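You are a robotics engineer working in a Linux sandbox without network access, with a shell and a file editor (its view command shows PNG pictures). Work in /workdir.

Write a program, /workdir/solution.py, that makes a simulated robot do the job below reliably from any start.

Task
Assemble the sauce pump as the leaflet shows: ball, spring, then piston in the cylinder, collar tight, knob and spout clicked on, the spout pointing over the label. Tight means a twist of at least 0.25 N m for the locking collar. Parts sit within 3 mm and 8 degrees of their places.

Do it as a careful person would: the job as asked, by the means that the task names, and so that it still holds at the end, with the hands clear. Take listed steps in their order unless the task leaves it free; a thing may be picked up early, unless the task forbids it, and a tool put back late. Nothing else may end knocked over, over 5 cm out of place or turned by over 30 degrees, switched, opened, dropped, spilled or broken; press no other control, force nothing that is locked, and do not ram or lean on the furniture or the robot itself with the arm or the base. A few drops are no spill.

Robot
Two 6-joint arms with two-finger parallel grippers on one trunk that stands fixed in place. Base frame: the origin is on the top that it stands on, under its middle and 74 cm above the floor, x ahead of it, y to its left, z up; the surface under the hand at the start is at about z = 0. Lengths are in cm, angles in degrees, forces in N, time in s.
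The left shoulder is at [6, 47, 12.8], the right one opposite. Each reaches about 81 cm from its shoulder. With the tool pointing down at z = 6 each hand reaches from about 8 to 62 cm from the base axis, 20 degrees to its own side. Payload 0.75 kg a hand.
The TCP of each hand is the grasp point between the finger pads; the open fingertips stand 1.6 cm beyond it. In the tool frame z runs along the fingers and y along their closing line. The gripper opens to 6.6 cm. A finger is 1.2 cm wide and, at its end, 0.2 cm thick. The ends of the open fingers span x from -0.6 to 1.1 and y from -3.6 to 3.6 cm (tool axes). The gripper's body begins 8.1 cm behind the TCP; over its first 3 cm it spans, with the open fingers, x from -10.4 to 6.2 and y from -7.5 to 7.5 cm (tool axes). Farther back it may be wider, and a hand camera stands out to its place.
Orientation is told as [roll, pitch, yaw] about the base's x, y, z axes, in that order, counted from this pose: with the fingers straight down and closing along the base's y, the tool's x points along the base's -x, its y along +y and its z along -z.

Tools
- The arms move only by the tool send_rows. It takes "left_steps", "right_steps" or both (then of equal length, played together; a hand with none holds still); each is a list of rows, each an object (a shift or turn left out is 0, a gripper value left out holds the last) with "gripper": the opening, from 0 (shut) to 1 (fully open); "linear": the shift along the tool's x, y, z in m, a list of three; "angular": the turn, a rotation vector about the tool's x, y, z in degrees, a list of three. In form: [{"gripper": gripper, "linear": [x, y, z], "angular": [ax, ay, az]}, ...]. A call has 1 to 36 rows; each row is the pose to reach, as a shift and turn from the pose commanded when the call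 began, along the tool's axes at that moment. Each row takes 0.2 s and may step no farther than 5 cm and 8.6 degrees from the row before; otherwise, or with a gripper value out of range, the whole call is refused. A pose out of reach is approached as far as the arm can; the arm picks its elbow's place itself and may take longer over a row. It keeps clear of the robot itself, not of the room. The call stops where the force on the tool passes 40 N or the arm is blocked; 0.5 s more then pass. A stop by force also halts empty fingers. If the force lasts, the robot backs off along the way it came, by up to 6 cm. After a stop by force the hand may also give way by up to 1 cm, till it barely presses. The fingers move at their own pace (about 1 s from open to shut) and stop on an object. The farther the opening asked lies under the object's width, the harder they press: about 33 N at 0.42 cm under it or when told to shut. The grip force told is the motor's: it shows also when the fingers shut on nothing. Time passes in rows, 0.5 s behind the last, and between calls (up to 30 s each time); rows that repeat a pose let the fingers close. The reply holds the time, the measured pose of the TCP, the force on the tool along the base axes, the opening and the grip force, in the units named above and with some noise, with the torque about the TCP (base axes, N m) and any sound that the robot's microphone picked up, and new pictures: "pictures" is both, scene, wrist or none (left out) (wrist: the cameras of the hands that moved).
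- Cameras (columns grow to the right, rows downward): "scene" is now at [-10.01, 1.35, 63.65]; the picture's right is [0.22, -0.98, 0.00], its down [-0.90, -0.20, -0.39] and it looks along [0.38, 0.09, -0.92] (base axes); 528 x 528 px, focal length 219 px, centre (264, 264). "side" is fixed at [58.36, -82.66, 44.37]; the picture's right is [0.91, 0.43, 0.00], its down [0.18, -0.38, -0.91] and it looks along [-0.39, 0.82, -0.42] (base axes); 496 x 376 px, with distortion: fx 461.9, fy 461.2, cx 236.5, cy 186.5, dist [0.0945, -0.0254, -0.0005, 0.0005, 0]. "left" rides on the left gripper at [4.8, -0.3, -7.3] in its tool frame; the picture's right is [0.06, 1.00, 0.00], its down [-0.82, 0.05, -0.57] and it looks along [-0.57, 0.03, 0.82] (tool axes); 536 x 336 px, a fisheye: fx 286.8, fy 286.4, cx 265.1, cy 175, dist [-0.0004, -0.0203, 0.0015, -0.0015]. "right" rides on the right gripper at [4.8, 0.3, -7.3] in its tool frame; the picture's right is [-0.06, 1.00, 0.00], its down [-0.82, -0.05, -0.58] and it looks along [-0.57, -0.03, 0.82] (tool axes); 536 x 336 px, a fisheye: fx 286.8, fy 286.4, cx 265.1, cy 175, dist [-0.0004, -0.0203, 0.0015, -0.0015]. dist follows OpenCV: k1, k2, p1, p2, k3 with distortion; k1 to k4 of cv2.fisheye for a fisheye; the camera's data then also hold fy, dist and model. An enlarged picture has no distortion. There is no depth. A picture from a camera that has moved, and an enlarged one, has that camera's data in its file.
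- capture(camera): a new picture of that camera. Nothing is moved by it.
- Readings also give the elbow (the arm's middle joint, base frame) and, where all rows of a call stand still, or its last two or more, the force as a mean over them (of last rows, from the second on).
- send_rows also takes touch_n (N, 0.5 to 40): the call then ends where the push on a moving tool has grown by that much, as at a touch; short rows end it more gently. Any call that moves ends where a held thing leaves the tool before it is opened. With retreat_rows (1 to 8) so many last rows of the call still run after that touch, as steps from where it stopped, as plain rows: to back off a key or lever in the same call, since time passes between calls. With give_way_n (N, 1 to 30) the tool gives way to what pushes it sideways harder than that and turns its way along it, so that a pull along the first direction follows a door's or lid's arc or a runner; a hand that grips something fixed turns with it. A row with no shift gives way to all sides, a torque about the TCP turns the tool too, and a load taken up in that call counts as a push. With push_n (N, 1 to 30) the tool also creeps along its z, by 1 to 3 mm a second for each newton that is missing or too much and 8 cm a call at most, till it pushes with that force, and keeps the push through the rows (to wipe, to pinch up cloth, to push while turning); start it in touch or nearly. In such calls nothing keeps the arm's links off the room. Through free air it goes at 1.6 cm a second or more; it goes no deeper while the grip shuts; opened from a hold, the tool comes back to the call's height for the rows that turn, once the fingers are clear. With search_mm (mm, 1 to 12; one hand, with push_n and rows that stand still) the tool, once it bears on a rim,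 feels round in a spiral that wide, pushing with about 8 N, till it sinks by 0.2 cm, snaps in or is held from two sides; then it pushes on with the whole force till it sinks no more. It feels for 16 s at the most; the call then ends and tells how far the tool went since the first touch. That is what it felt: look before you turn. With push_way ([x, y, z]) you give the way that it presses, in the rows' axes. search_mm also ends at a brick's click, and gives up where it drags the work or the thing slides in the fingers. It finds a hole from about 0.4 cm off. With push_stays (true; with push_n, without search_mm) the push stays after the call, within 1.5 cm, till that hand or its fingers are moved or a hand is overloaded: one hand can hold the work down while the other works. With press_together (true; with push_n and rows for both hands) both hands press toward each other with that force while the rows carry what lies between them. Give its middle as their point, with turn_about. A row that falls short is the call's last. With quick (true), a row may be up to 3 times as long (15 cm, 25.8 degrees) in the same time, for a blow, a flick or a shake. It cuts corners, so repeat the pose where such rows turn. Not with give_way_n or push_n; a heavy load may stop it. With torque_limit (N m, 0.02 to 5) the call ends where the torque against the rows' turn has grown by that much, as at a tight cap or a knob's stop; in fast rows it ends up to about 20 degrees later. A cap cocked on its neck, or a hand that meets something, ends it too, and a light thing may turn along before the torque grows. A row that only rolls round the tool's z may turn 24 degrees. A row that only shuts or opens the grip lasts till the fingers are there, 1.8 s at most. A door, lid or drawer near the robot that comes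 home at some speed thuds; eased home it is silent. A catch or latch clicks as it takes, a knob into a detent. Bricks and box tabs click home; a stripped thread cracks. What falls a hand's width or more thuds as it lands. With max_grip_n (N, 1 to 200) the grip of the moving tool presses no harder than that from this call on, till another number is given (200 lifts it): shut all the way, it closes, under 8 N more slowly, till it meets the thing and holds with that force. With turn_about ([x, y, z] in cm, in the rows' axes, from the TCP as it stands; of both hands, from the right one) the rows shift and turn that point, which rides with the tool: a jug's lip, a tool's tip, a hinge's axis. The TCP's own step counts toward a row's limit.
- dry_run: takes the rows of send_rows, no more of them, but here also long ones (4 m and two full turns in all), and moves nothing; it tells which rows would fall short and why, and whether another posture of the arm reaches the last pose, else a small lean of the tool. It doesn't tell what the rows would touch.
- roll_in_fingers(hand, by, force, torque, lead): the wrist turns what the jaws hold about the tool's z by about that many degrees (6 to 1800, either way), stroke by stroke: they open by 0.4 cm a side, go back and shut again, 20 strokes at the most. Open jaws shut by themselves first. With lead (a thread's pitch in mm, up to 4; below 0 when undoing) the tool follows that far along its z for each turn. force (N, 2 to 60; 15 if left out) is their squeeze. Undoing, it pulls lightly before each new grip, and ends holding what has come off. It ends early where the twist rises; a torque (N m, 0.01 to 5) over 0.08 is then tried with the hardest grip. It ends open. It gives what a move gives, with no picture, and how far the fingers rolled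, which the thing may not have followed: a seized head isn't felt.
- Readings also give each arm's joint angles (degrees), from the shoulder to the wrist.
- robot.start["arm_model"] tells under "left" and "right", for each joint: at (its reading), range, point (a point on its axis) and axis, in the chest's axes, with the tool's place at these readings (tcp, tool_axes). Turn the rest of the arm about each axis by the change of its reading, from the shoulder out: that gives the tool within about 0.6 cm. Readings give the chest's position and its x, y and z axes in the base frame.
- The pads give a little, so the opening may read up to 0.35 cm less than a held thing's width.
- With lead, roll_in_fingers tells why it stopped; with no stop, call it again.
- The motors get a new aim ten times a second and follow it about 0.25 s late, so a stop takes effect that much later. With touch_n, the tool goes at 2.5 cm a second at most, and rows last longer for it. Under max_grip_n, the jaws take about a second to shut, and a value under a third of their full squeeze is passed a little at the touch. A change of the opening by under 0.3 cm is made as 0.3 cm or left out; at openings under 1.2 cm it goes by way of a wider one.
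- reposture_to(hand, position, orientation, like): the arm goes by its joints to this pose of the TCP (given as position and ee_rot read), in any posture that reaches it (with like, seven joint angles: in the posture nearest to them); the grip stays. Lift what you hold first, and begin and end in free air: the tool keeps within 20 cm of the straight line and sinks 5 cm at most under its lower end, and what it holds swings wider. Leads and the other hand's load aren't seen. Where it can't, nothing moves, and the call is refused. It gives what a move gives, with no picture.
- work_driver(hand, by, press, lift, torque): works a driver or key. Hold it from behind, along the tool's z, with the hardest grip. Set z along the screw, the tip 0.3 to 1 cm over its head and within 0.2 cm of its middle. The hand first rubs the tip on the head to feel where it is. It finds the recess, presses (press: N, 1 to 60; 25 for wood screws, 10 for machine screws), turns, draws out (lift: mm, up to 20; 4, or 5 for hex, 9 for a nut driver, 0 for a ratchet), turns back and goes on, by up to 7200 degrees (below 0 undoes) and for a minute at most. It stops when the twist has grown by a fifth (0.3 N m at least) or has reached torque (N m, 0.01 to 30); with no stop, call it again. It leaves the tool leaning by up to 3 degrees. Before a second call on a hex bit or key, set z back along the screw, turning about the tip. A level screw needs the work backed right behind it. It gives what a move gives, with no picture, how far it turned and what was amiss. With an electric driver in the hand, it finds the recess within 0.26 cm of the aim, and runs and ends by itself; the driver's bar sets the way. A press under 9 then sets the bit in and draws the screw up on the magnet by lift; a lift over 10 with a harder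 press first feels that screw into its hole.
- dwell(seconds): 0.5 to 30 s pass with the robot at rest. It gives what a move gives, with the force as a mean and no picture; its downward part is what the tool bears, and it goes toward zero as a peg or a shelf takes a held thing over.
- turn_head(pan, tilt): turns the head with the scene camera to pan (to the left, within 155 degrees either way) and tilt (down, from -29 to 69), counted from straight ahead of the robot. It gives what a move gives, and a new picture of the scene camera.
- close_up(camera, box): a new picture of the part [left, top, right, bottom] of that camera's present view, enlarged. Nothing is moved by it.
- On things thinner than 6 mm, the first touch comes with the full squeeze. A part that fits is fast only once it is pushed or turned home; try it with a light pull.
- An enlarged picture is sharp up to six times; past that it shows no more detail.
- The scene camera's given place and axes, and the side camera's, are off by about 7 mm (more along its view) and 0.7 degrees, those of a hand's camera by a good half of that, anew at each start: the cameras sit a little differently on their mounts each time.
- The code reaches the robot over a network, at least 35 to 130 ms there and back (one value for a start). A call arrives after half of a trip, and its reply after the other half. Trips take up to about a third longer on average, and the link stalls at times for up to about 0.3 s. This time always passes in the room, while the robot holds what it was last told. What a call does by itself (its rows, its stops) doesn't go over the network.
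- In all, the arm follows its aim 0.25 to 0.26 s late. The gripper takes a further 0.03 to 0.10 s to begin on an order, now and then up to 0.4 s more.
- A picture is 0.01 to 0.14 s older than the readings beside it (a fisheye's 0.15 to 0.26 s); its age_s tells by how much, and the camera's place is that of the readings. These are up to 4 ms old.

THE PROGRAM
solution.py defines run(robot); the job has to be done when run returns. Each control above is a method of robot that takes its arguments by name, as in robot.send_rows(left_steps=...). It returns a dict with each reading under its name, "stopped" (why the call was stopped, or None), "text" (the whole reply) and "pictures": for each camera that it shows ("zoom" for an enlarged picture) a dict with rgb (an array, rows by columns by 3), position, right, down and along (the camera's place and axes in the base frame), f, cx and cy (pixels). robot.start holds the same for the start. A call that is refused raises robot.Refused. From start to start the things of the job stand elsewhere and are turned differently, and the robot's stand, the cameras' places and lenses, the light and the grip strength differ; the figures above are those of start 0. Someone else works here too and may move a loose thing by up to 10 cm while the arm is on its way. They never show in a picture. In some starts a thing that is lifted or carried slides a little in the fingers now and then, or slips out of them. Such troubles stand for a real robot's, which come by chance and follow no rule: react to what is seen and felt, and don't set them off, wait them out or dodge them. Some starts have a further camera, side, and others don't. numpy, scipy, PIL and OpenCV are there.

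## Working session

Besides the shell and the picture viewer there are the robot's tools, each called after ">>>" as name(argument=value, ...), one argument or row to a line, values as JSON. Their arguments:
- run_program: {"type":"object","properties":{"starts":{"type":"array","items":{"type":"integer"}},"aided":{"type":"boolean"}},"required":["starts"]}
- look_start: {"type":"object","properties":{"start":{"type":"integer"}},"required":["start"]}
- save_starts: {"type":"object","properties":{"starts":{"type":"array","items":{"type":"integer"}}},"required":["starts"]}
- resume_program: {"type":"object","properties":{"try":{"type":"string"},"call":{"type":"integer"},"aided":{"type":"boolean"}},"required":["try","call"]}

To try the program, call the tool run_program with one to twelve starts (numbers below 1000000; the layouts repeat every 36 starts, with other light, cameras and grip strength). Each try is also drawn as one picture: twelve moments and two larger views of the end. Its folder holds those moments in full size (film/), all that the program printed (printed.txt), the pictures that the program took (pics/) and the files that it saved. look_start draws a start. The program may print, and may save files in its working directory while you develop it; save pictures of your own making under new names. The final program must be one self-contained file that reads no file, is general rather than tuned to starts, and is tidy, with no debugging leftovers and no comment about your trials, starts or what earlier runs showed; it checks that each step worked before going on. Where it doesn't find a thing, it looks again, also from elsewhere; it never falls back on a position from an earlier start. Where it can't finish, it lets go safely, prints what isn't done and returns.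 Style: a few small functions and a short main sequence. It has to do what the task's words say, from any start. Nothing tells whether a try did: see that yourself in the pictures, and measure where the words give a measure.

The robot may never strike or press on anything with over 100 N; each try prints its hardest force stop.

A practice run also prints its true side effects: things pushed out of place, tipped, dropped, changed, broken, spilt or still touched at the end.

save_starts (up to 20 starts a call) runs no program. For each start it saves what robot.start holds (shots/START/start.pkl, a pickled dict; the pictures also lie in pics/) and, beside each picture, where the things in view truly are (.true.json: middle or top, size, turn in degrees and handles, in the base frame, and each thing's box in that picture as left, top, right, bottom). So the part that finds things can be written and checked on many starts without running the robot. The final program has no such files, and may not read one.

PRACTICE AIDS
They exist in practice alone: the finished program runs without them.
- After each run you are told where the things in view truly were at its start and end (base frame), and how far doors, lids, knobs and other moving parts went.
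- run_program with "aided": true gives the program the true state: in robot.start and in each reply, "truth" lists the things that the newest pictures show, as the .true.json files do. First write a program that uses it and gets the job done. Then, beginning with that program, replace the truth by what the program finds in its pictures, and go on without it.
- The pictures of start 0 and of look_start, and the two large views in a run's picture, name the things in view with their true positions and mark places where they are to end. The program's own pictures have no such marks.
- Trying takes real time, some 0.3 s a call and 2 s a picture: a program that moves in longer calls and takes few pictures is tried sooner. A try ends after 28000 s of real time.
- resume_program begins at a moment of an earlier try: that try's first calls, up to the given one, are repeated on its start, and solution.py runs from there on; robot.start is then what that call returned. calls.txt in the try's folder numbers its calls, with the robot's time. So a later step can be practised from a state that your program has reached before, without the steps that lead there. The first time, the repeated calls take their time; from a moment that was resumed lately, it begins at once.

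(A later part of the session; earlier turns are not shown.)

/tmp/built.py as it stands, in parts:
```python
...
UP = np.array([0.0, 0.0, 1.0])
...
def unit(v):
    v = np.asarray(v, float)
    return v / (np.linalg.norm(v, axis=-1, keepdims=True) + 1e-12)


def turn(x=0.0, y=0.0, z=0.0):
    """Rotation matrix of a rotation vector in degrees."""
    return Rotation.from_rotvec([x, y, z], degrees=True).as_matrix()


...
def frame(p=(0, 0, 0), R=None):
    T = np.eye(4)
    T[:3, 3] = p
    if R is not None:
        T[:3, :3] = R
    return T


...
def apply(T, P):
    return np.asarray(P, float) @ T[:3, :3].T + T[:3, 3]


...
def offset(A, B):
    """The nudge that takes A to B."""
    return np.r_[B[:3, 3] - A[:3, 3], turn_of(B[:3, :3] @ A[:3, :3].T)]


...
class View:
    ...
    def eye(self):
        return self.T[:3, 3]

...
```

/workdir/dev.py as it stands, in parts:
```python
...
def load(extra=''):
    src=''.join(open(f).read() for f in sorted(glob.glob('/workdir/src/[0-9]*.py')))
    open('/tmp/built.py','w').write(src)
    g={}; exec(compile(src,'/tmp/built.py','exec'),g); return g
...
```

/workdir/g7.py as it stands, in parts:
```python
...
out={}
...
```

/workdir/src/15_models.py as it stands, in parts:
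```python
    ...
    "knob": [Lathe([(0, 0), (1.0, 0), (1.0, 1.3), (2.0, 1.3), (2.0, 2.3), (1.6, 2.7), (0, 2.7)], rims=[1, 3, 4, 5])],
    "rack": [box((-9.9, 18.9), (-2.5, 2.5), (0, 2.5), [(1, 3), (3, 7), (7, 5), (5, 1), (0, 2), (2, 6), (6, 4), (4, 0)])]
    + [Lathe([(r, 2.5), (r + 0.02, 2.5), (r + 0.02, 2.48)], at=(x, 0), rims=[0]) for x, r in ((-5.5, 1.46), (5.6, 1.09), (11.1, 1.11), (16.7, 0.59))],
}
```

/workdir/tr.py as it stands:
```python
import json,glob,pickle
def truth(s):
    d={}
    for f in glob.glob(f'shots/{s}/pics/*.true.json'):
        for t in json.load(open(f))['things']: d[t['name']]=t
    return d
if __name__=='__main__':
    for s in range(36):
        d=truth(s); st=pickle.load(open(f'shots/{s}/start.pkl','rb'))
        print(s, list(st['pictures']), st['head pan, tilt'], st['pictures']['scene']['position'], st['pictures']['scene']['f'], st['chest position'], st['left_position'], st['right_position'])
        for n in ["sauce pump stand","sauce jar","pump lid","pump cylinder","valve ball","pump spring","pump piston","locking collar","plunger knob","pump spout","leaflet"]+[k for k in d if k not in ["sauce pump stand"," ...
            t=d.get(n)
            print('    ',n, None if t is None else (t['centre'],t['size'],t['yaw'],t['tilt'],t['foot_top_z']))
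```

```bash
cd /workdir; sed -i 's/(-2.5, 2.5), (0, 2.5), \[/(-2.5, 2.5), (0, 2.2), [/; s/Lathe(\[(r, 2.5), (r + 0.02, 2.5), (r + 0.02, 2.48)\]/Lathe([(r, 2.2), (r + 0.02, 2.2), (r + 0.02, 2.18)]/; s/(11.1, 1.11), (16.7, 0.59)/(11.05, 1.11), (16.6, 0.6)/' src/15_models.py; python3 g7.py | grep -E 'right rack'; cat > g8.py <<'E'
from dev import *
O=pickle.load(open('kinfit.pkl','rb'))
def joints(m,q):
    T=np.eye(4); out=[]
    for a,p,q0,qq in zip(m['axis'],m['point'],m['at'],q):
        a=np.array(a); p=np.array(p)+[0,0,12.8]
        if not a.any(): continue
        out.append((apply(T,p),T[:3,:3]@a)); T=T@frame(p,turn(*(unit(a)*(qq-q0))))@frame(-p)
    return out
def feats(m,q,Tr,use):
    js=joints(m,q); p=Tr[:3,3]; cols=[]; nm=[]
    col=lambda c,a:np.r_[np.radians(np.cross(a,p-c)),a]
    for i,(c,a) in enumerate(js): cols.append(col(c,a)); nm.append(f'q{i}')
    if 'g' in use:
        masses=[(js[2][0],1.0),((js[2][0]+js[4][0])/2,0.8),(js[4][0],0.4),((js[4][0]+p)/2,0.8)]
        for i,first in ((1,0),(2,1),(3,3),(4,3)):
            c,a=js[i]; tau=sum(w*np.cross(x-c,-UP)@a for x,w in masses[first:])/(50 if i<3 else 8); cols.append(col(c,a)*tau); nm.append(f'g{i}')
    for k in range(3):
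        if 'b' in use: cols.append(np.eye(6)[k]); nm.append(f'b{k}')
        if 't' in use: cols.append(np.r_[Tr[:3,k],0,0,0]); nm.append(f't{k}')
        if 'r' in use: cols.append(np.r_[0,0,0,Tr[:3,k]]); nm.append(f'r{k}')
        if 'w' in use: cols.append(np.eye(6)[3+k]); nm.append(f'w{k}')
    return np.array(cols).T,nm
for use in ('t','tg','tb','tbg','tbgr'):
  for st in (3,7):
    for h in ('left','right'):
        R=[o for o in O[(st,h)] if o[1]>0.42]; A=[];y=[]
        for n,ma,seen,Tr,Tt,q in R: F,nm=feats(O[st][h],q,Tr,use); A.append(F); y.append(offset(Tr,Tt))
        A=np.array(A); y=np.array(y); W=np.array([10,10,10,2.5,2.5,2.5]); w=np.ones(len(y))
        for _ in range(8):
            Aw=(A*W[:,None]*w[:,None,None]).reshape(-1,A.shape[2]); x=np.linalg.solve(Aw.T@Aw+np.eye(len(nm))/9,Aw.T@(y*W*w[:,None]).ravel()); r=y-A@x; w=1/np.sqrt(1+np.mean((r*W)**2,1)/2)
        print(use,st,h,len(R),'mad',np.median(np.abs(r),0),' '.join(f'{n}={v:.1f}' for n,v in zip(nm,x)))
E
python3 g8.py
```

```text
3 right rack 0.53 [-0.11 -0.42 -0.3  -2.04 -4.34  5.74] [ 15.  -3.   0. 100.   5.  98. -76.]
3 right rack 0.64 [ 2.46 -0.54  0.17 -0.1   2.44  5.73] [ 27. -18.   0. 112.   5.  92.  18.]
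3 right rack 0.63 [ 2.27 -0.05  0.27  1.1   2.68  5.9 ] [ 44.  -6.   0.  99.  -4. 103.  29.]
3 right rack 0.59 [ 0.36  0.65 -0.13 -1.19 -4.25  5.59] [ 52. -24.   0. 113.  -5.  89.  91.]
3 right rack 0.82 [ 0.01 -0.64 -0.28 -2.95 -4.12  5.09] [  8. -20.   0. 111.  10.  95. -51.]
3 right rack 0.76 [ 0.89 -0.36 -0.22 -2.02 -1.88  5.89] [ 23. -16.   0. 110.   0.  91. -66.]
3 right rack 0.52 [ 0.17  0.06 -0.05 -1.56 -4.1   6.22] [ 33.  -8.   0. 104.  -7.  92. -89.]
t 3 left 14 mad [0.1  0.13 0.17 0.32 0.61 0.18] q0=-0.3 q1=-0.1 q2=0.0 q3=-1.2 q4=1.8 q5=-1.8 t0=-0.2 t1=0.3 t2=0.1
t 3 right 20 mad [0.23 0.13 0.17 0.35 0.38 0.11] q0=2.0 q1=-0.4 q2=0.1 q3=-3.6 q4=-2.6 q5=-3.7 t0=0.3 t1=0.5 t2=0.2
t 7 left 17 mad [0.05 0.07 0.14 0.28 0.15 0.14] q0=-0.2 q1=-0.8 q2=0.7 q3=1.1 q4=-1.2 q5=1.0 t0=0.1 t1=-0.1 t2=0.1
t 7 right 6 mad [0.07 0.04 0.09 0.43 0.21 0.17] q0=-0.9 q1=-0.8 q2=2.8 q3=1.6 q4=-3.1 q5=1.8 t0=0.2 t1=0.1 t2=-1.0
tg 3 left 14 mad [0.04 0.16 0.04 0.37 0.41 0.09] q0=-0.5 q1=1.3 q2=1.7 q3=-1.1 q4=1.9 q5=-2.0 g1=-1.0 g2=-2.2 g3=-0.7 g4=1.2 t0=-0.0 t1=0.2 t2=0.1
tg 3 right 20 mad [0.2  0.1  0.11 0.17 0.31 0.12] q0=2.2 q1=-1.3 q2=1.7 q3=-3.8 q4=-2.5 q5=-3.3 g1=0.7 g2=-1.4 g3=-0.5 g4=-0.8 t0=0.3 t1=0.4 t2=0.2
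tg 7 left 17 mad [0.05 0.08 0.08 0.16 0.16 0.16] q0=-0.3 q1=-0.3 q2=2.2 q3=1.1 q4=-1.1 q5=0.9 g1=-0.4 g2=-1.7 g3=0.2 g4=0.7 t0=0.2 t1=-0.2 t2=0.2
tg 7 right 6 mad [0.06 0.04 0.09 0.26 0.22 0.18] q0=-0.8 q1=-0.1 q2=1.4 q3=1.6 q4=-3.2 q5=1.9 g1=-0.9 g2=1.6 g3=-0.2 g4=1.4 t0=0.2 t1=0.1 t2=-1.1
tb 3 left 14 mad [0.08 0.12 0.18 0.29 0.26 0.11] q0=0.7 q1=-1.3 q2=0.7 q3=-1.2 q4=2.6 q5=-0.8 b0=1.4 t0=0.2 b1=-0.2 t1=-0.1 b2=-0.2 t2=0.1
tb 3 right 20 mad [0.1  0.04 0.11 0.48 0.2  0.13] q0=0.8 q1=0.5 q2=-0.8 q3=-3.5 q4=-2.7 q5=-4.7 b0=-1.3 t0=0.1 b1=0.0 t1=0.1 b2=-0.3 t2=-0.1
tb 7 left 17 mad [0.07 0.07 0.14 0.28 0.14 0.15] q0=-0.4 q1=-0.6 q2=0.2 q3=1.1 q4=-0.8 q5=0.9 b0=-0.1 t0=0.1 b1=0.1 t1=-0.1 b2=-0.4 t2=0.0
tb 7 right 6 mad [0.06 0.05 0.1  0.41 0.21 0.14] q0=-1.3 q1=-0.5 q2=1.1 q3=1.6 q4=-1.6 q5=1.4 b0=-0.3 t0=0.1 b1=0.1 t1=0.1 b2=-1.1 t2=-1.3
tbg 3 left 14 mad [0.06 0.1  0.06 0.19 0.23 0.08] q0=0.5 q1=-0.5 q2=4.2 q3=-1.1 q4=2.8 q5=-1.1 g1=-0.4 g2=-4.1 g3=0.4 g4=0.4 b0=1.2 t0=0.2 b1=-0.1 t1=-0.0 b2=-0.4 t2=-0.0
tbg 3 right 20 mad [0.12 0.04 0.1  0.32 0.22 0.11] q0=0.9 q1=0.6 q2=-0.7 q3=-3.5 q4=-2.5 q5=-4.7 g1=0.0 g2=-0.3 g3=-1.0 g4=-0.6 b0=-1.3 t0=0.1 b1=0.0 t1=0.1 b2=-0.6 t2=-0.3
tbg 7 left 17 mad [0.04 0.05 0.06 0.16 0.2  0.15] q0=-0.7 q1=0.6 q2=1.0 q3=1.2 q4=-0.9 q5=0.5 g1=-0.7 g2=-1.3 g3=-0.5 g4=1.0 b0=-0.5 t0=0.1 b1=0.1 t1=-0.1 b2=-0.2 t2=0.1
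tbg 7 right 6 mad [0.03 0.04 0.08 0.18 0.12 0.11] q0=-1.3 q1=1.5 q2=-0.1 q3=1.5 q4=-1.6 q5=1.5 g1=-1.8 g2=0.4 g3=-1.7 g4=0.6 b0=-0.7 t0=0.1 b1=-0.1 t1=0.1 b2=-0.9 t2=-1.0
tbgr 3 left 14 mad [0.05 0.1  0.07 0.16 0.21 0.09] q0=0.5 q1=-0.5 q2=4.4 q3=-1.2 q4=2.7 q5=-0.5 g1=-0.4 g2=-4.2 g3=0.6 g4=0.6 b0=1.2 t0=0.2 r0=0.1 b1=-0.2 t1=-0.0 r1=-0.1 b2=-0.3 t2=0.0 r2=0.6
tbgr 3 right 20 mad [0.12 0.03 0.1  0.28 0.23 0.1 ] q0=0.8 q1=0.6 q2=-1.1 q3=-3.5 q4=-2.4 q5=-2.2 g1=0.0 g2=-0.0 g3=-1.4 g4=-0.8 b0=-1.3 t0=0.1 r0=-0.0 b1=0.1 t1=0.1 r1=0.2 b2=-0.8 t2=-0.4 r2=-2.5
tbgr 7 left 17 mad [0.03 0.05 0.06 0.18 0.25 0.16] q0=-0.7 q1=0.6 q2=1.2 q3=1.2 q4=-0.9 q5=0.2 g1=-0.7 g2=-1.5 g3=-0.3 g4=1.0 b0=-0.4 t0=0.1 r0=-0.0 b1=0.1 t1=-0.1 r1=-0.1 b2=-0.2 t2=0.1 r2=-0.3
tbgr 7 right 6 mad [0.03 0.03 0.07 0.1  0.12 0.12] q0=-0.9 q1=1.2 q2=-0.0 q3=1.6 q4=-1.5 q5=1.0 g1=-1.5 g2=0.4 g3=-1.7 g4=-0.4 b0=-0.5 t0=0.1 r0=0.2 b1=-0.3 t1=0.1 r1=-0.2 b2=-1.1 t2=-1.2 r2=1.0
```

```bash
cd /workdir; ls; ls src exp runs; cat src/00_head.py src/10_shapes.py src/15_models.py
```

```text
alltruth.txt
dev.py
exp
g1.py
g2.py
g3.py
g4.py
g5.py
g6.py
g7.py
g8.py
geo0.pkl
geofit.py
kinfit.pkl
lib0.py
mont.py
mounts.pkl
pics
runs
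shots
solution.py
src
start0
tr.py
v.png
v0.png
v1.png
v2.png
exp:
e1.py
e2.py
e3.py
e4.py
e5.py

runs:
002_start1
004_start0
005_start0
006_start0
007_start0
008_start3
008_start7
009_start7

src:
00_head.py
10_shapes.py
15_models.py
20_fit.py
"""Assemble the sauce pump: jar, lid, cylinder, ball, spring, piston, collar, knob, spout.

Every part has an edge model that is fitted to the pictures of the head and hand cameras.  The fit tells
where the part is, where the hand truly is and how the part sits in the fingers.  Lengths are in cm.
"""
import itertools

import cv2
import numpy as np
from scipy.linalg import block_diag
from scipy.spatial import ConvexHull, cKDTree
from scipy.spatial.transform import Rotation

# ---------------------------------------------------------------- frames

UP = np.array([0.0, 0.0, 1.0])
TOOL_DOWN = np.diag([-1.0, 1.0, -1.0])


def unit(v):
    v = np.asarray(v, float)
    return v / (np.linalg.norm(v, axis=-1, keepdims=True) + 1e-12)


def turn(x=0.0, y=0.0, z=0.0):
    """Rotation matrix of a rotation vector in degrees."""
    return Rotation.from_rotvec([x, y, z], degrees=True).as_matrix()


def turn_of(R):
    return Rotation.from_matrix(R).as_rotvec(degrees=True)


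def frame(p=(0, 0, 0), R=None):
    T = np.eye(4)
    T[:3, 3] = p
    if R is not None:
        T[:3, :3] = R
    return T


def inv(T):
    return frame(-T[:3, :3].T @ T[:3, 3], T[:3, :3].T)


def apply(T, P):
    return np.asarray(P, float) @ T[:3, :3].T + T[:3, 3]


def nudged(T, d):
    """T shifted by d[:3] and turned about its own origin by d[3:] (base axes, degrees)."""
    return frame(T[:3, 3] + d[:3], turn(*d[3:]) @ T[:3, :3])


def offset(A, B):
    """The nudge that takes A to B."""
    return np.r_[B[:3, 3] - A[:3, 3], turn_of(B[:3, :3] @ A[:3, :3].T)]


def raised(T, dz):
    return frame(dz * UP) @ T


def yaw_of(T):
    return np.degrees(np.arctan2(T[1, 0], T[0, 0]))


def angle(a, b):
    return np.degrees(np.arccos(np.clip(unit(a) @ unit(b), -1, 1)))


def wrap(a, period=360):
    return (a + period / 2) % period - period / 2


# ---------------------------------------------------------------- shapes


class Lathe:
    """An (r, z) profile swept round a vertical axis, or round a rectangle of half sides `core`."""
    CELL = 0.02

    def __init__(self, profile, at=(0, 0), core=(0, 0), rims=None):
        self.profile, self.at, self.core = np.array(profile, float), np.r_[at, 0.0], np.r_[core, 0.0]
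        self.rims = [i for i in (range(len(profile)) if rims is None else rims) if profile[i][0] > 0]
        self.low = self.profile.min(0) - 0.1
        cells = np.rint((self.profile - self.low) / self.CELL).astype(np.int32)
        grid = cv2.fillPoly(np.zeros(cells.max(0)[::-1] + 5, np.uint8), [cells], 1)
        if self.profile[:, 0].min() == 0:
            grid[:, :5] = grid[:, 6:7]
        self.grid = cv2.erode(grid, np.ones((3, 3), np.uint8)).astype(bool)
        half = self.core + np.array([1, 1, 0]) * self.profile[:, 0].max()
        self.box = self.at + np.array([-half + self.profile[:, 1].min() * UP, half + self.profile[:, 1].max() * UP])

    def ring(self, r, z, count):
        """Points evenly spread round the shape at one profile point, with their outward directions."""
        a = np.radians(np.concatenate([np.linspace(q, q + 90, 31) for q in range(0, 360, 90)] + [[360]]))
        corner = np.repeat([[1, 1, 0], [-1, 1, 0], [-1, -1, 0], [1, -1, 0], [1, 1, 0]], 31, 0)[:len(a)]
        P = self.at + corner * self.core + np.c_[r * np.cos(a), r * np.sin(a), np.full(len(a), z)]
        run = np.r_[0, np.cumsum(np.linalg.norm(np.diff(P, axis=0), axis=1) + 1e-9)]
        s = (np.arange(count) + 0.5) * run[-1] / count
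        a = np.interp(s, run, a)
        return np.column_stack([np.interp(s, run, c) for c in P.T]), np.c_[np.cos(a), np.sin(a), 0 * a]

    def edges(self, eye, step):
        """Points and directions of the rims, and of the walls' outlines as seen from `eye`."""
        for r, z in self.profile[self.rims]:
            P, out = self.ring(r, z, max(12, int((2 * np.pi * r + 4 * self.core.sum()) / step)))
            yield P, np.cross(UP, out)
        for (r, z), (r2, z2) in zip(self.profile, self.profile[1:]):
            if z2 - z < 0.35 or min(r, r2) == 0:
                continue
            P, out = self.ring(r, z, 360)
            facing = np.sum((out * (z2 - z) - UP * (r2 - r)) * (eye - P), 1) > 0
            share = (np.arange(n := max(2, int((z2 - z) / step))) + 0.5)[:, None] / n
            for i in np.flatnonzero(facing != np.roll(facing, 1)):
                along = out[i] * (r2 - r) + UP * (z2 - z)
                yield P[i] + share * along, np.tile(unit(along), (n, 1))

    def holds(self, P):
        r = np.linalg.norm(np.maximum(np.abs(P[:, :2] - self.at[:2]) - self.core[:2], 0), axis=1)
        i = np.clip(np.rint((np.c_[r, P[:, 2]] - self.low) / self.CELL), 0, np.array(self.grid.shape[::-1]) - 1)
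        return self.grid[i[:, 1].astype(int), i[:, 0].astype(int)]


class Tube:
    """A round tube along a path."""

    def __init__(self, path, radius):
        path = np.array(path, float)
        self.run = np.r_[0, np.cumsum(np.linalg.norm(np.diff(path, axis=0), axis=1))]
        self.path, self.radius = path, radius
        self.box = np.array([path.min(0) - radius, path.max(0) + radius])
        self.tree = cKDTree(self.points(0.05))

    def points(self, step):
        return np.column_stack([np.interp(np.arange(step / 2, self.run[-1], step), self.run, c) for c in self.path.T])

    def edges(self, eye, step):
        P = self.points(step)
        along = unit(np.gradient(P, axis=0))
        side = np.cross(along, unit(eye - P))
        keep = np.linalg.norm(side, axis=1) > 0.4
        for sign in (1, -1):
            yield (P + sign * self.radius * unit(side))[keep], along[keep]

    def holds(self, P):
        return np.isfinite(self.tree.query(P, distance_upper_bound=0.9 * self.radius)[0])


class Block:
    """The convex hull of some corners, with the edges `lines` (pairs of corners) to fit."""

    def __init__(self, corners, lines=()):
        self.corners, self.lines = np.array(corners, float), lines
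        self.planes = np.unique(ConvexHull(self.corners).equations.round(5), axis=0)
        self.box = np.array([self.corners.min(0), self.corners.max(0)])

    def edges(self, eye, step):
        for i, j in self.lines:
            along = self.corners[j] - self.corners[i]
            share = (np.arange(n := max(3, int(np.linalg.norm(along) / step))) + 0.5)[:, None] / n
            yield self.corners[i] + share * along, np.tile(unit(along), (n, 1))

    def holds(self, P):
        return (P @ self.planes[:, :3].T + self.planes[:, 3]).max(1) < -0.02


def hides(solid, P, eye, step=0.08):
    """Which of the points P the solid hides from `eye` (all in the solid's frame)."""
    way = unit(eye - P) + 1e-9
    a, b = (solid.box[0] - P) / way, (solid.box[1] - P) / way
    near = np.maximum(np.minimum(a, b).max(1), 0.05)
    far = np.minimum(np.maximum(a, b).min(1), np.linalg.norm(eye - P, axis=1))
    counts = np.maximum(np.ceil((far - near) / step), 0).astype(int)
    ray = np.repeat(np.arange(len(P)), counts)
    depth = near[ray] + step * (np.arange(len(ray)) - np.repeat(np.cumsum(counts) - counts, counts))
    hidden = np.zeros(len(P), bool)
    hidden[ray[solid.holds(P[ray] + depth[:, None] * way[ray])]] = True
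    return hidden


# ---------------------------------------------------------------- the parts (origin at the foot, label toward -y)


def bent(corners, cut):
    """A path through the corners, with each bend rounded off."""
    c, t = np.array(corners, float), np.linspace(0, 1, 9)[:, None]
    bends = [b + cut * ((1 - t) ** 2 * unit(a - b) + t ** 2 * unit(d - b)) for a, b, d in zip(c, c[1:], c[2:])]
    return np.vstack([c[:1], *bends, c[-1:]])


def coil(radius, turns, heights):
    t = np.linspace(0, turns, 500)
    return np.c_[radius * np.cos(2 * np.pi * t), radius * np.sin(2 * np.pi * t), np.interp(t, [0, 1, turns - 1, turns], heights)]


def box(xs, ys, zs, lines=()):
    return Block(list(itertools.product(xs, ys, zs)), lines)


def finger(side, opening):
    """One finger in the tool's frame."""
    c = np.array([[0.7, 0, 1.6], [0.7, 0.16, 1.6], [-0.3, 0, 1.6], [-0.3, 0.16, 1.6], [1.49, 2.01, -2.5], [-2.5, 0.6, -4.5],
                  [2.6, 0.3, -2.7], [2.0, 2.2, -2.7], [-2.5, 2.2, -4.5], [2.6, 0.6, -5.0], [2.6, 2.6, -5.0]])
    return Block((c + [0, opening / 2, 0]) * [1, side, 1], [(1, 4), (0, 2), (2, 5)])


CORE = (3.35, 5.15)
NECK, PORT = (0, 1.8), (0, -3.6)
MODELS = {
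    "stand": [Lathe([(0, 0), (1.8, 0), (1.8, 0.3), (2, 0.3), (2, 1.48), (2, 8.5), (1.8, 8.5), (1.8, 1.5), (0, 1.5)], core=(3.4, 5.2), rims=[3, 4, 5, 6])],
    "jar": [Lathe([(0, 0), (1.4, 0), (1.65, 0.4), (1.65, 8.6), (1.4, 8.6), (1.4, 0.3), (0, 0.3)], core=CORE, rims=[2, 3, 4])],
    "lid": [Lathe([(0, 0), (1.1, 0), (1.3, 0.6), (1.85, 0.6), (1.85, 0.88), (0, 0.88)], core=CORE, rims=[4]),
            Lathe([(1.56, 0.88), (1.87, 0.88), (1.87, 3.0), (1.8, 3.1), (1.66, 3.1), (1.56, 3.0)], at=NECK, rims=[1, 5]),
            Lathe([(0.59, 0.88), (0.99, 0.88), (0.99, 1.9), (0.69, 1.9), (0.59, 1.8)], at=PORT, rims=[1, 4])],
    "cylinder": [Lathe([(0, 0), (1.25, 0), (1.42, 0.15), (1.42, 9.62), (1.8, 9.62), (1.8, 10.8), (1.26, 10.8), (1.11, 10.64), (1.11, 1), (0, 1)],
                       rims=[2, 4, 5, 6, 7])],
    "piston": [Lathe([(0, 0), (0.9, 0), (1.05, 0.2), (1.05, 0.78), (1.05, 1.06), (1.05, 1.75), (0.49, 1.82), (0.49, 7.64), (0.38, 7.8), (0, 7.8)],
                     rims=[2, 3, 4, 5, 7, 8])],
    "spring": [Tube(coil(0.9, 9, [0.15, 0.39, 4.5, 4.72]), 0.07)],
    "collar": [Lathe([(2.0, 0), (2.5, 0), (2.5, 2.58), (2.31, 2.8), (0.56, 2.8), (0.56, 2.4), (2.0, 2.4)], rims=[1, 2, 3, 4])],
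    "knob": [Lathe([(0, 0), (1.0, 0), (1.0, 1.3), (2.0, 1.3), (2.0, 2.3), (1.6, 2.7), (0, 2.7)], rims=[1, 3, 4, 5])],
    "rack": [box((-9.9, 18.9), (-2.5, 2.5), (0, 2.2), [(1, 3), (3, 7), (7, 5), (5, 1), (0, 2), (2, 6), (6, 4), (4, 0)])]
    + [Lathe([(r, 2.2), (r + 0.02, 2.2), (r + 0.02, 2.18)], at=(x, 0), rims=[0]) for x, r in ((-5.5, 1.46), (5.6, 1.09), (11.05, 1.11), (16.6, 0.6))],
}
```

```bash
cd /workdir; cat src/20_fit.py dev.py lib0.py tr.py
```

```text
# ---------------------------------------------------------------- fitting models to pictures


class Body:
    """Solids at a pose.  `spread` is the covariance of a nudge of it; None holds it fixed to its parent."""

    def __init__(self, name, solids, T, spread=None, parent=None, step=0.25):
        self.name, self.solids, self.local, self.parent = name, solids, T, parent
        self.spread, self.step = spread, step
        self.match, self.seen = 0.0, 0

    @property
    def T(self):
        return self.local if self.parent is None else self.parent.T @ self.local

    @T.setter
    def T(self, T):
        self.local = T if self.parent is None else inv(self.parent.T) @ T

    @property
    def p(self):
        return self.T[:3, 3]

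    def chain(self):
        return ([] if self.spread is None else [self]) + ([] if self.parent is None else self.parent.chain())

    def outline(self, eye, others=(), step=None):
        """Points and directions (base frame) of the edges that can be seen from `eye`."""
        T = self.T
        found = [e for solid in self.solids for e in solid.edges(apply(inv(T), eye), step or self.step)]
        P, along = apply(T, np.vstack([e[0] for e in found])), np.vstack([e[1] for e in found]) @ T[:3, :3].T
        for body in [self] + [b for b in others if b is not self]:
            back = inv(body.T)
            for solid in body.solids:
                keep = ~hides(solid, apply(back, P), apply(back, eye))
                P, along = P[keep], along[keep]
        return P, along


def spread(shift, tilt, R=None):
    """Covariance of a nudge from its standard deviations along and about the axes R."""
    axes = np.kron(np.eye(2), np.eye(3) if R is None else R)
    return axes @ np.diag(np.r_[np.broadcast_to(shift, 3), np.broadcast_to(tilt, 3)] ** 2 + 1e-8) @ axes.T


class View:
    """A picture.  Its camera rides on the body `mount`, at the pose `local`."""

    def __init__(self, picture, mount, local):
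        self.picture, self.mount, self.local = picture, mount, local
        self.rgb = picture["rgb"]
        self.smooth = cv2.GaussianBlur(self.rgb.astype(np.float32), (0, 0), 0.8)
        self.size = np.array(self.rgb.shape[1::-1])

    @property
    def T(self):
        return self.mount.T @ self.local

    @property
    def eye(self):
        return self.T[:3, 3]

    def project(self, P):
        pic, Q = self.picture, apply(inv(self.T), P)
        xy = Q[..., :2] / np.maximum(Q[..., 2:], 1e-3)
        if pic.get("model") == "fisheye":
            r = np.linalg.norm(xy, axis=-1, keepdims=True) + 1e-9
            t = np.arctan(r)
            xy = xy * t * (1 + sum(k * t ** (2 * i + 2) for i, k in enumerate(pic["dist"]))) / r
        return xy * [pic["f"], pic.get("fy", pic["f"])] + [pic["cx"] - 0.5, pic["cy"] - 0.5]

    def within(self, uv, margin=3):
        return np.all((uv > margin) & (uv < self.size - 1 - margin), -1)

    def colours(self, uv):
        flat = uv.reshape(len(uv), -1, 2).astype(np.float32)
        return cv2.remap(self.smooth, flat, None, cv2.INTER_LINEAR, borderMode=cv2.BORDER_REPLICATE).reshape(*uv.shape[:-1], 3)

    def trace(self, body, others=(), step=None):
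        """The body's visible edge points, their pixels and their normals in the picture."""
        P, along = body.outline(self.eye, others, step)
        uv = self.project(P)
        way = unit(self.project(P + 0.01 * along) - uv)
        keep = self.within(uv)
        return P[keep], uv[keep], (way[:, ::-1] * [1, -1])[keep]

    def edges_near(self, uv, normal, reach, count=4):
        """Offsets along the normals (pixels) and strengths (0 to 1) of the strongest edges near each point."""
        steps = np.arange(-reach - 2, reach + 3.0)
        side = normal[:, ::-1] * [1, -1]
        grid = uv[:, None, None] + steps[:, None, None] * normal[:, None, None] + np.arange(-3, 4, 1.5)[:, None] * side[:, None, None]
        colour = self.colours(grid).mean(2)
        slope = np.linalg.norm(colour[:, 2:] - colour[:, :-2], axis=2) / (colour[:, 1:-1].mean(2) + 60) * 100
        before, mid, after = slope[:, :-2], slope[:, 1:-1], slope[:, 2:]
        floor = max(2.5 * np.percentile(slope, 30), 1.5)
        strength = np.where((mid >= before) & (mid > after), mid ** 2 / (mid ** 2 + (2 * floor) ** 2), 0)
        place = steps[2:-2] + 0.5 * (before - after) / np.minimum(before - 2 * mid + after, -1e-6)
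        best = np.argsort(-strength, 1)[:, :count]
        return np.take_along_axis(place, best, 1), np.take_along_axis(strength, best, 1)


def linearise(views, bodies, others, free, reach):
    """For all edge points: how a nudge of the free bodies moves them, and where edges lie near them (cm)."""
    found = []
    for view, (owner, body) in itertools.product(views, enumerate(bodies)):
        P, uv, normal = view.trace(body, [*bodies, *others])
        if len(P) < 4:
            continue
        slope = np.column_stack([np.sum((view.project(P + 0.01 * e) - uv) * normal, 1) for e in np.eye(3)]) / 0.01
        scale = np.linalg.norm(slope, axis=1, keepdims=True)
        J = np.zeros((len(P), 6 * len(free)))
        for sign, chain in ((1, body.chain()), (-1, view.mount.chain())):
            for node in chain:
                k = 6 * free.index(node)
                J[:, k:k + 6] += sign * np.c_[slope, np.radians(np.cross(P - node.p, slope))] / scale
        place, strength = view.edges_near(uv, normal, int(np.clip(reach * np.median(scale), 3, 40)), 5)
        found.append((J, place / scale, strength, np.hypot(0.45 / scale[:, 0], 0.015), np.full(len(P), owner)))
    return [np.concatenate(column) for column in zip(*found)]


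def fit(views, bodies, others=(), reach=0.6):
    """Moves the bodies, and the mounts of the cameras, till the models' edges lie on those in the pictures.

    Sets each body's `match` (the share of its visible edges that was found) and `seen` (their number), and
    returns the free bodies with the covariance of their nudges.
    """
    free = list(dict.fromkeys(node for b in [v.mount for v in views] + list(bodies) for node in b.chain()[::-1]))
    prior = block_diag(*[np.linalg.inv(node.spread) for node in free])
    moved, rng = np.zeros(len(prior)), np.random.default_rng(0)
    cover = np.linalg.inv(prior)
    for body in bodies:
        body.match, body.seen = 0.0, 0
    for width, starts in ((reach, 40), (max(reach / 2.5, 0.15), 16), (0.12, 1)):
        terms = linearise(views, bodies, others, free, width)
        if not terms:
            break
        J, place, strength, noise, owner = terms
        wide = np.linalg.inv(prior + J.T @ J / len(J) * len(prior) / (0.5 * width) ** 2)
        d = rng.standard_normal((starts, len(prior))) @ np.linalg.cholesky(wide).T
        d[0] = 0
        for blur in width * np.array([0.3, 0.2, 0.12, 0.06, 0.03, 0, 0] if starts > 1 else [0.2, 0.1, 0, 0, 0]):
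            sigma = np.hypot(noise, blur)
            miss = place - (d @ J.T)[:, :, None]
            like = strength * np.exp(-0.5 * (miss / (1.5 * sigma[:, None])) ** 2)
            weight = like / (like.sum(2, keepdims=True) + 0.15) / (8 * sigma[:, None] ** 2)
            H = (J.T * weight.sum(2)[:, None]) @ J + prior
            d += np.linalg.solve(H, ((weight * miss).sum(2) @ J - (d + moved) @ prior)[..., None])[..., 0]
        best = np.argmax(like.max(2).sum(1) / 4 - 0.5 * np.sum((d + moved) @ prior * (d + moved), 1))
        for k, node in reversed(list(enumerate(free))):
            node.T = nudged(node.T, d[best, 6 * k:6 * k + 6])
        moved, cover = moved + d[best], np.linalg.inv(H[best])
        for k, body in enumerate(bodies):
            body.seen = int(np.sum(owner == k))
            body.match = float(like[best].max(1)[owner == k].sum() / max(body.seen, 1))
    return free, cover


def edge_maps(view, shrink):
    """How strong an edge lies at each pixel of the shrunk picture, for eight directions of its normal."""
    small = cv2.resize(view.smooth, None, fx=1 / shrink, fy=1 / shrink, interpolation=cv2.INTER_AREA)
    level = (small.mean(2, keepdims=True) + 60) / 25
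    gx, gy = cv2.Sobel(small, -1, 1, 0) / level, cv2.Sobel(small, -1, 0, 1) / level
    xx, xy, yy = (cv2.GaussianBlur(np.sum(a * b, 2), (0, 0), 0.7) for a, b in ((gx, gx), (gx, gy), (gy, gy)))
    floor = max(16 * np.percentile(xx + yy, 30), 25)
    maps = []
    for a in np.arange(8) * np.pi / 4:
        across = np.maximum((xx - yy) * np.cos(a) + 2 * xy * np.sin(a) - 0.4 * (xx + yy), 0)
        maps.append((across / (across + floor)).astype(np.float32))
    return maps


def shift_scores(maps, shrink, uv, normal, radius):
    """Mean edge strength under the points, for every shift of them by up to `radius` shrunk pixels."""
    bins = np.rint(np.arctan2(normal[:, 1], normal[:, 0]) * 8 / np.pi).astype(int) % 8
    cells = np.rint((uv + 0.5) / shrink - 0.5).astype(int)
    total, (rows, columns) = np.zeros((2 * radius + 1,) * 2, np.float32), maps[0].shape
    for b, (u, v) in zip(bins.tolist(), cells.tolist()):
        left, top, right, bottom = max(u - radius, 0), max(v - radius, 0), min(u + radius + 1, columns), min(v + radius + 1, rows)
        if left < right and top < bottom:
            total[top - v + radius:bottom - v + radius, left - u + radius:right - u + radius] += maps[b][top:bottom, left:right]
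    return total / max(len(uv), 1)


def slide(view, bodies, mover, others=(), radius=2.0, rolls=(0,)):
    """Shifts and rolls `mover` (a body or the camera's mount) across the view till the edges roughly match."""
    P, uv, normal = (np.vstack(c) for c in zip(*[view.trace(b, [*bodies, *others]) for b in bodies]))
    if len(P) < 8:
        return
    per_cm = view.picture["f"] / np.mean((P - view.eye) @ view.T[:3, 2])
    shrink = max(1, int(round((0.1 + 0.02 * np.std(P, 0).max()) * per_cm)))
    maps, cells = edge_maps(view, shrink), int(radius * per_cm / shrink)
    shifts = (np.moveaxis(np.indices((2 * cells + 1,) * 2)[::-1], 0, -1) - cells) * shrink / per_cm
    scores = []
    for roll in rolls:
        R = turn(z=roll)[:2, :2]
        scores.append(shift_scores(maps, shrink, (uv - uv.mean(0)) @ R.T + uv.mean(0), normal @ R.T, cells)
                      - 0.05 * np.sum(shifts ** 2, -1) / radius ** 2)
    k, row, column = np.unravel_index(np.argmax(scores), np.shape(scores))
    middle = P.mean(0)
    move = frame(middle + view.T[:3, :2] @ shifts[row, column], turn(*rolls[k] * unit(middle - view.eye))) @ frame(-middle)
    mover.T = (inv(move) if mover is view.mount else move) @ mover.T

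import glob,pickle,json,sys,os
def load(extra=''):
    src=''.join(open(f).read() for f in sorted(glob.glob('/workdir/src/[0-9]*.py')))
    open('/tmp/built.py','w').write(src)
    g={}; exec(compile(src,'/tmp/built.py','exec'),g); return g
globals().update({k:v for k,v in load().items() if not k.startswith('__')})
from PIL import Image
NAMES={'sauce pump stand':'stand','sauce jar':'jar','pump lid':'lid','pump cylinder':'cylinder','valve ball':'ball','pump spring':'spring','pump piston':'piston','locking collar':'collar','plunger knob':'knob','pump spout':'spout','leaflet':'leaflet'}
def camT(pic):
    R=np.column_stack([pic['right'],pic['down'],pic['along']]); u,s,vt=np.linalg.svd(R)
    return frame(pic['position'],u@vt)
def fitted(view,bodies,others=(),size=320,step=None,margin=0.08):
    U=[view.trace(b,[*bodies,*others],step)[1] for b in bodies]; A=np.vstack(U)
    if not len(A): return cv2.resize(view.rgb,(size,size))
    c=(A.min(0)+A.max(0))/2; k=size/(np.ptp(A,axis=0).max()*(1+2*margin)+6)
    M=np.array([[k,0,size/2-k*c[0]],[0,k,size/2-k*c[1]]]); im=cv2.warpAffine(view.rgb,M,(size,size),flags=cv2.INTER_CUBIC)
    for j,uv in enumerate(U):
        for u in uv*k+M[:,2]: cv2.circle(im,tuple(np.rint(u*16).astype(int).tolist()),6,[(255,0,255),(255,255,0),(0,255,255),(255,128,0)][j%4],-1,cv2.LINE_AA,4)
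    return im
def overlay(view,bodies,others=(),scale=1,crop=False,step=None):
    im=cv2.resize(view.rgb,None,fx=scale,fy=scale,interpolation=cv2.INTER_CUBIC); U=[]
    for b in bodies:
        P,uv,n=view.trace(b,[*bodies,*others],step); U.append(uv)
        for u in (uv+0.5)*scale-0.5: cv2.circle(im,tuple(np.rint(u*16).astype(int).tolist()),12,(255,0,255),-1,cv2.LINE_AA,4)
    if crop and len(np.vstack(U)):
        U=np.vstack(U); a=np.maximum((U.min(0)-12)*scale,0).astype(int); b=((U.max(0)+12)*scale).astype(int); im=im[a[1]:b[1],a[0]:b[0]]
    return im
def tile(ims,cols=3,size=None,out='/workdir/v.png',labels=None):
    if size: ims=[cv2.resize(i,None,fx=size/max(i.shape[:2]),fy=size/max(i.shape[:2]),interpolation=cv2.INTER_AREA if max(i.shape[:2])>size else cv2.INTER_CUBIC) for i in ims]
    h=max(i.shape[0] for i in ims); w=max(i.shape[1] for i in ims); rows=(len(ims)+cols-1)//cols
    M=np.zeros((rows*h,cols*w,3),np.uint8)
    for k,i in enumerate(ims):
        M[k//cols*h:k//cols*h+i.shape[0],k%cols*w:k%cols*w+i.shape[1]]=i
        if labels: cv2.putText(M,str(labels[k]),(k%cols*w+3,k//cols*h+12),0,0.42,(255,255,0),1,cv2.LINE_AA)
    Image.fromarray(M).save(out)
np.set_printoptions(precision=2,suppress=True,linewidth=170)
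def rectify(view,T,xr,yr,k=60,grid=1.0):
    """plane spanned by T's first two axes; x right, y up"""
    xs=np.arange(xr[0],xr[1],1/k); ys=np.arange(yr[1],yr[0],-1/k); X,Y=np.meshgrid(xs,ys)
    uv=view.project(apply(T,np.stack([X,Y,0*X],-1))).astype(np.float32)
    im=cv2.remap(view.rgb,uv,None,cv2.INTER_CUBIC); o=im.copy()
    for x in np.arange(np.ceil(xr[0]),xr[1],grid): u=int(round((x-xr[0])*k)); cv2.line(o,(u,0),(u,im.shape[0]),(255,255,0),1); cv2.putText(im,f'{x:g}',(u+2,12),0,0.4,(255,255,255)); cv2.putText(o,f'{x:g}',(u+2,12),0,0.4,(255,255,255))
    for y in np.arange(np.ceil(yr[0]),yr[1],grid): u=int(round((yr[1]-y)*k)); cv2.line(o,(0,u),(im.shape[1],u),(255,255,0),1); cv2.putText(im,f'{y:g}',(2,u-2),0,0.4,(255,255,255)); cv2.putText(o,f'{y:g}',(2,u-2),0,0.4,(255,255,255))
    return cv2.addWeighted(im,0.65,o,0.35,0)
def loadpic(path):
    p=json.load(open(path[:-4]+'.json')); p={k:(np.array(v) if isinstance(v,list) else v) for k,v in p.items()}; p['rgb']=np.array(Image.open(path).convert('RGB')); return p
def rotm(rpy): return Rotation.from_euler('xyz',rpy,degrees=True).as_matrix()@TOOL_DOWN
import numpy as np, cv2, pickle, time
from scipy.spatial.transform import Rotation as Rot
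R0=np.diag([-1.,1.,-1.])
def rotm(rpy): return Rot.from_euler('xyz',rpy,degrees=True).as_matrix()@R0
def rpy_of(R): return Rot.from_matrix(R@R0).as_euler('xyz',degrees=True)
def rv(v): return Rot.from_rotvec(np.asarray(v,float),degrees=True).as_matrix()
def project(pic,P):
    d=np.atleast_2d(P)-pic['position']
    x,y,z=d@pic['right'],d@pic['down'],d@pic['along']
    x,y=x/z,y/z
    if pic.get('model')=='fisheye':
        r=np.hypot(x,y)+1e-12; t=np.arctan(r); k=pic['dist']
        s=t*(1+k[0]*t**2+k[1]*t**4+k[2]*t**6+k[3]*t**8)/r; x,y=x*s,y*s
    elif pic.get('model')=='radial':
        k=pic['dist']; r2=x*x+y*y; s=1+k[0]*r2+k[1]*r2*r2; x,y=x*s,y*s
    return np.c_[pic['cx']+pic['f']*x,pic['cy']+pic.get('fy',pic['f'])*y]
class Bot:
    def __init__(s,robot): s.r=robot; s.last=robot.start; s.log=[]
    def pose(s,h): return np.array(s.last[h+'_position']),rotm(s.last[h+'_ee_rot'])
    def keep(s,r):
        if 'left_position' in r: s.last=r
        return r
    def move(s,h,p,R=None,grip=None,step=3.0,astep=7.0,**kw):
        p0,Ra=s.pose(h)
        if R is None: R=Ra
        d=Ra.T@(np.array(p)-p0); a=Rot.from_matrix(Ra.T@R).as_rotvec(degrees=True)
        n=int(max(1,np.ceil(np.linalg.norm(d)/step),np.ceil(np.linalg.norm(a)/astep)))
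        if n>36:
            s.move(h,(p0+np.array(p))/2,Ra@rv(a/2),grip,step,astep,**kw); return s.move(h,p,R,grip,step,astep,**kw)
        rows=[{'linear':list(d/100*(i+1)/n),'angular':list(a*(i+1)/n)} for i in range(n)]
        if grip is not None:
            for r in rows: r['gripper']=grip
        return s.keep(s.r.send_rows(**{h+'_steps':rows},**kw))
    def grip(s,h,g,**kw): return s.keep(s.r.send_rows(**{h+'_steps':[{'gripper':g}]},**kw))
    def zoom_at(s,cam,pic,P,half):
        u,v=project(pic,P)[0]; H,W=pic['rgb'].shape[:2]
        hw=half; hh=half*H/W
        u=np.clip(u,hw,W-hw); v=np.clip(v,hh,H-hh)
        return s.r.close_up(camera=cam,box=[int(u-hw),int(v-hh),int(u+hw),int(v+hh)])
    def show(s,h,tag=''):
        r=s.last; print(tag,h,r['clock'],r[h+'_position'],r[h+'_ee_rot'],'F',r[h+'_ft_force'],'T',r[h+'_ft_torque'],'w',r[h+'_width'],r[h+'_gripper_force'],'q',r[h+'_joint angles'],r.get('stopped'))
import json,glob,pickle
def truth(s):
    d={}
    for f in glob.glob(f'shots/{s}/pics/*.true.json'):
        for t in json.load(open(f))['things']: d[t['name']]=t
    return d
if __name__=='__main__':
    for s in range(36):
        d=truth(s); st=pickle.load(open(f'shots/{s}/start.pkl','rb'))
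        print(s, list(st['pictures']), st['head pan, tilt'], st['pictures']['scene']['position'], st['pictures']['scene']['f'], st['chest position'], st['left_position'], st['right_position'])
        for n in ["sauce pump stand","sauce jar","pump lid","pump cylinder","valve ball","pump spring","pump piston","locking collar","plunger knob","pump spout","leaflet"]+[k for k in d if k not in ["sauce pump stand","sauce jar","pump lid","pump cylinder","valve ball","pump spring","pump piston","locking collar","plunger knob","pump spout","leaflet"]]:
            t=d.get(n)
            print('    ',n, None if t is None else (t['centre'],t['size'],t['yaw'],t['tilt'],t['foot_top_z']))
```

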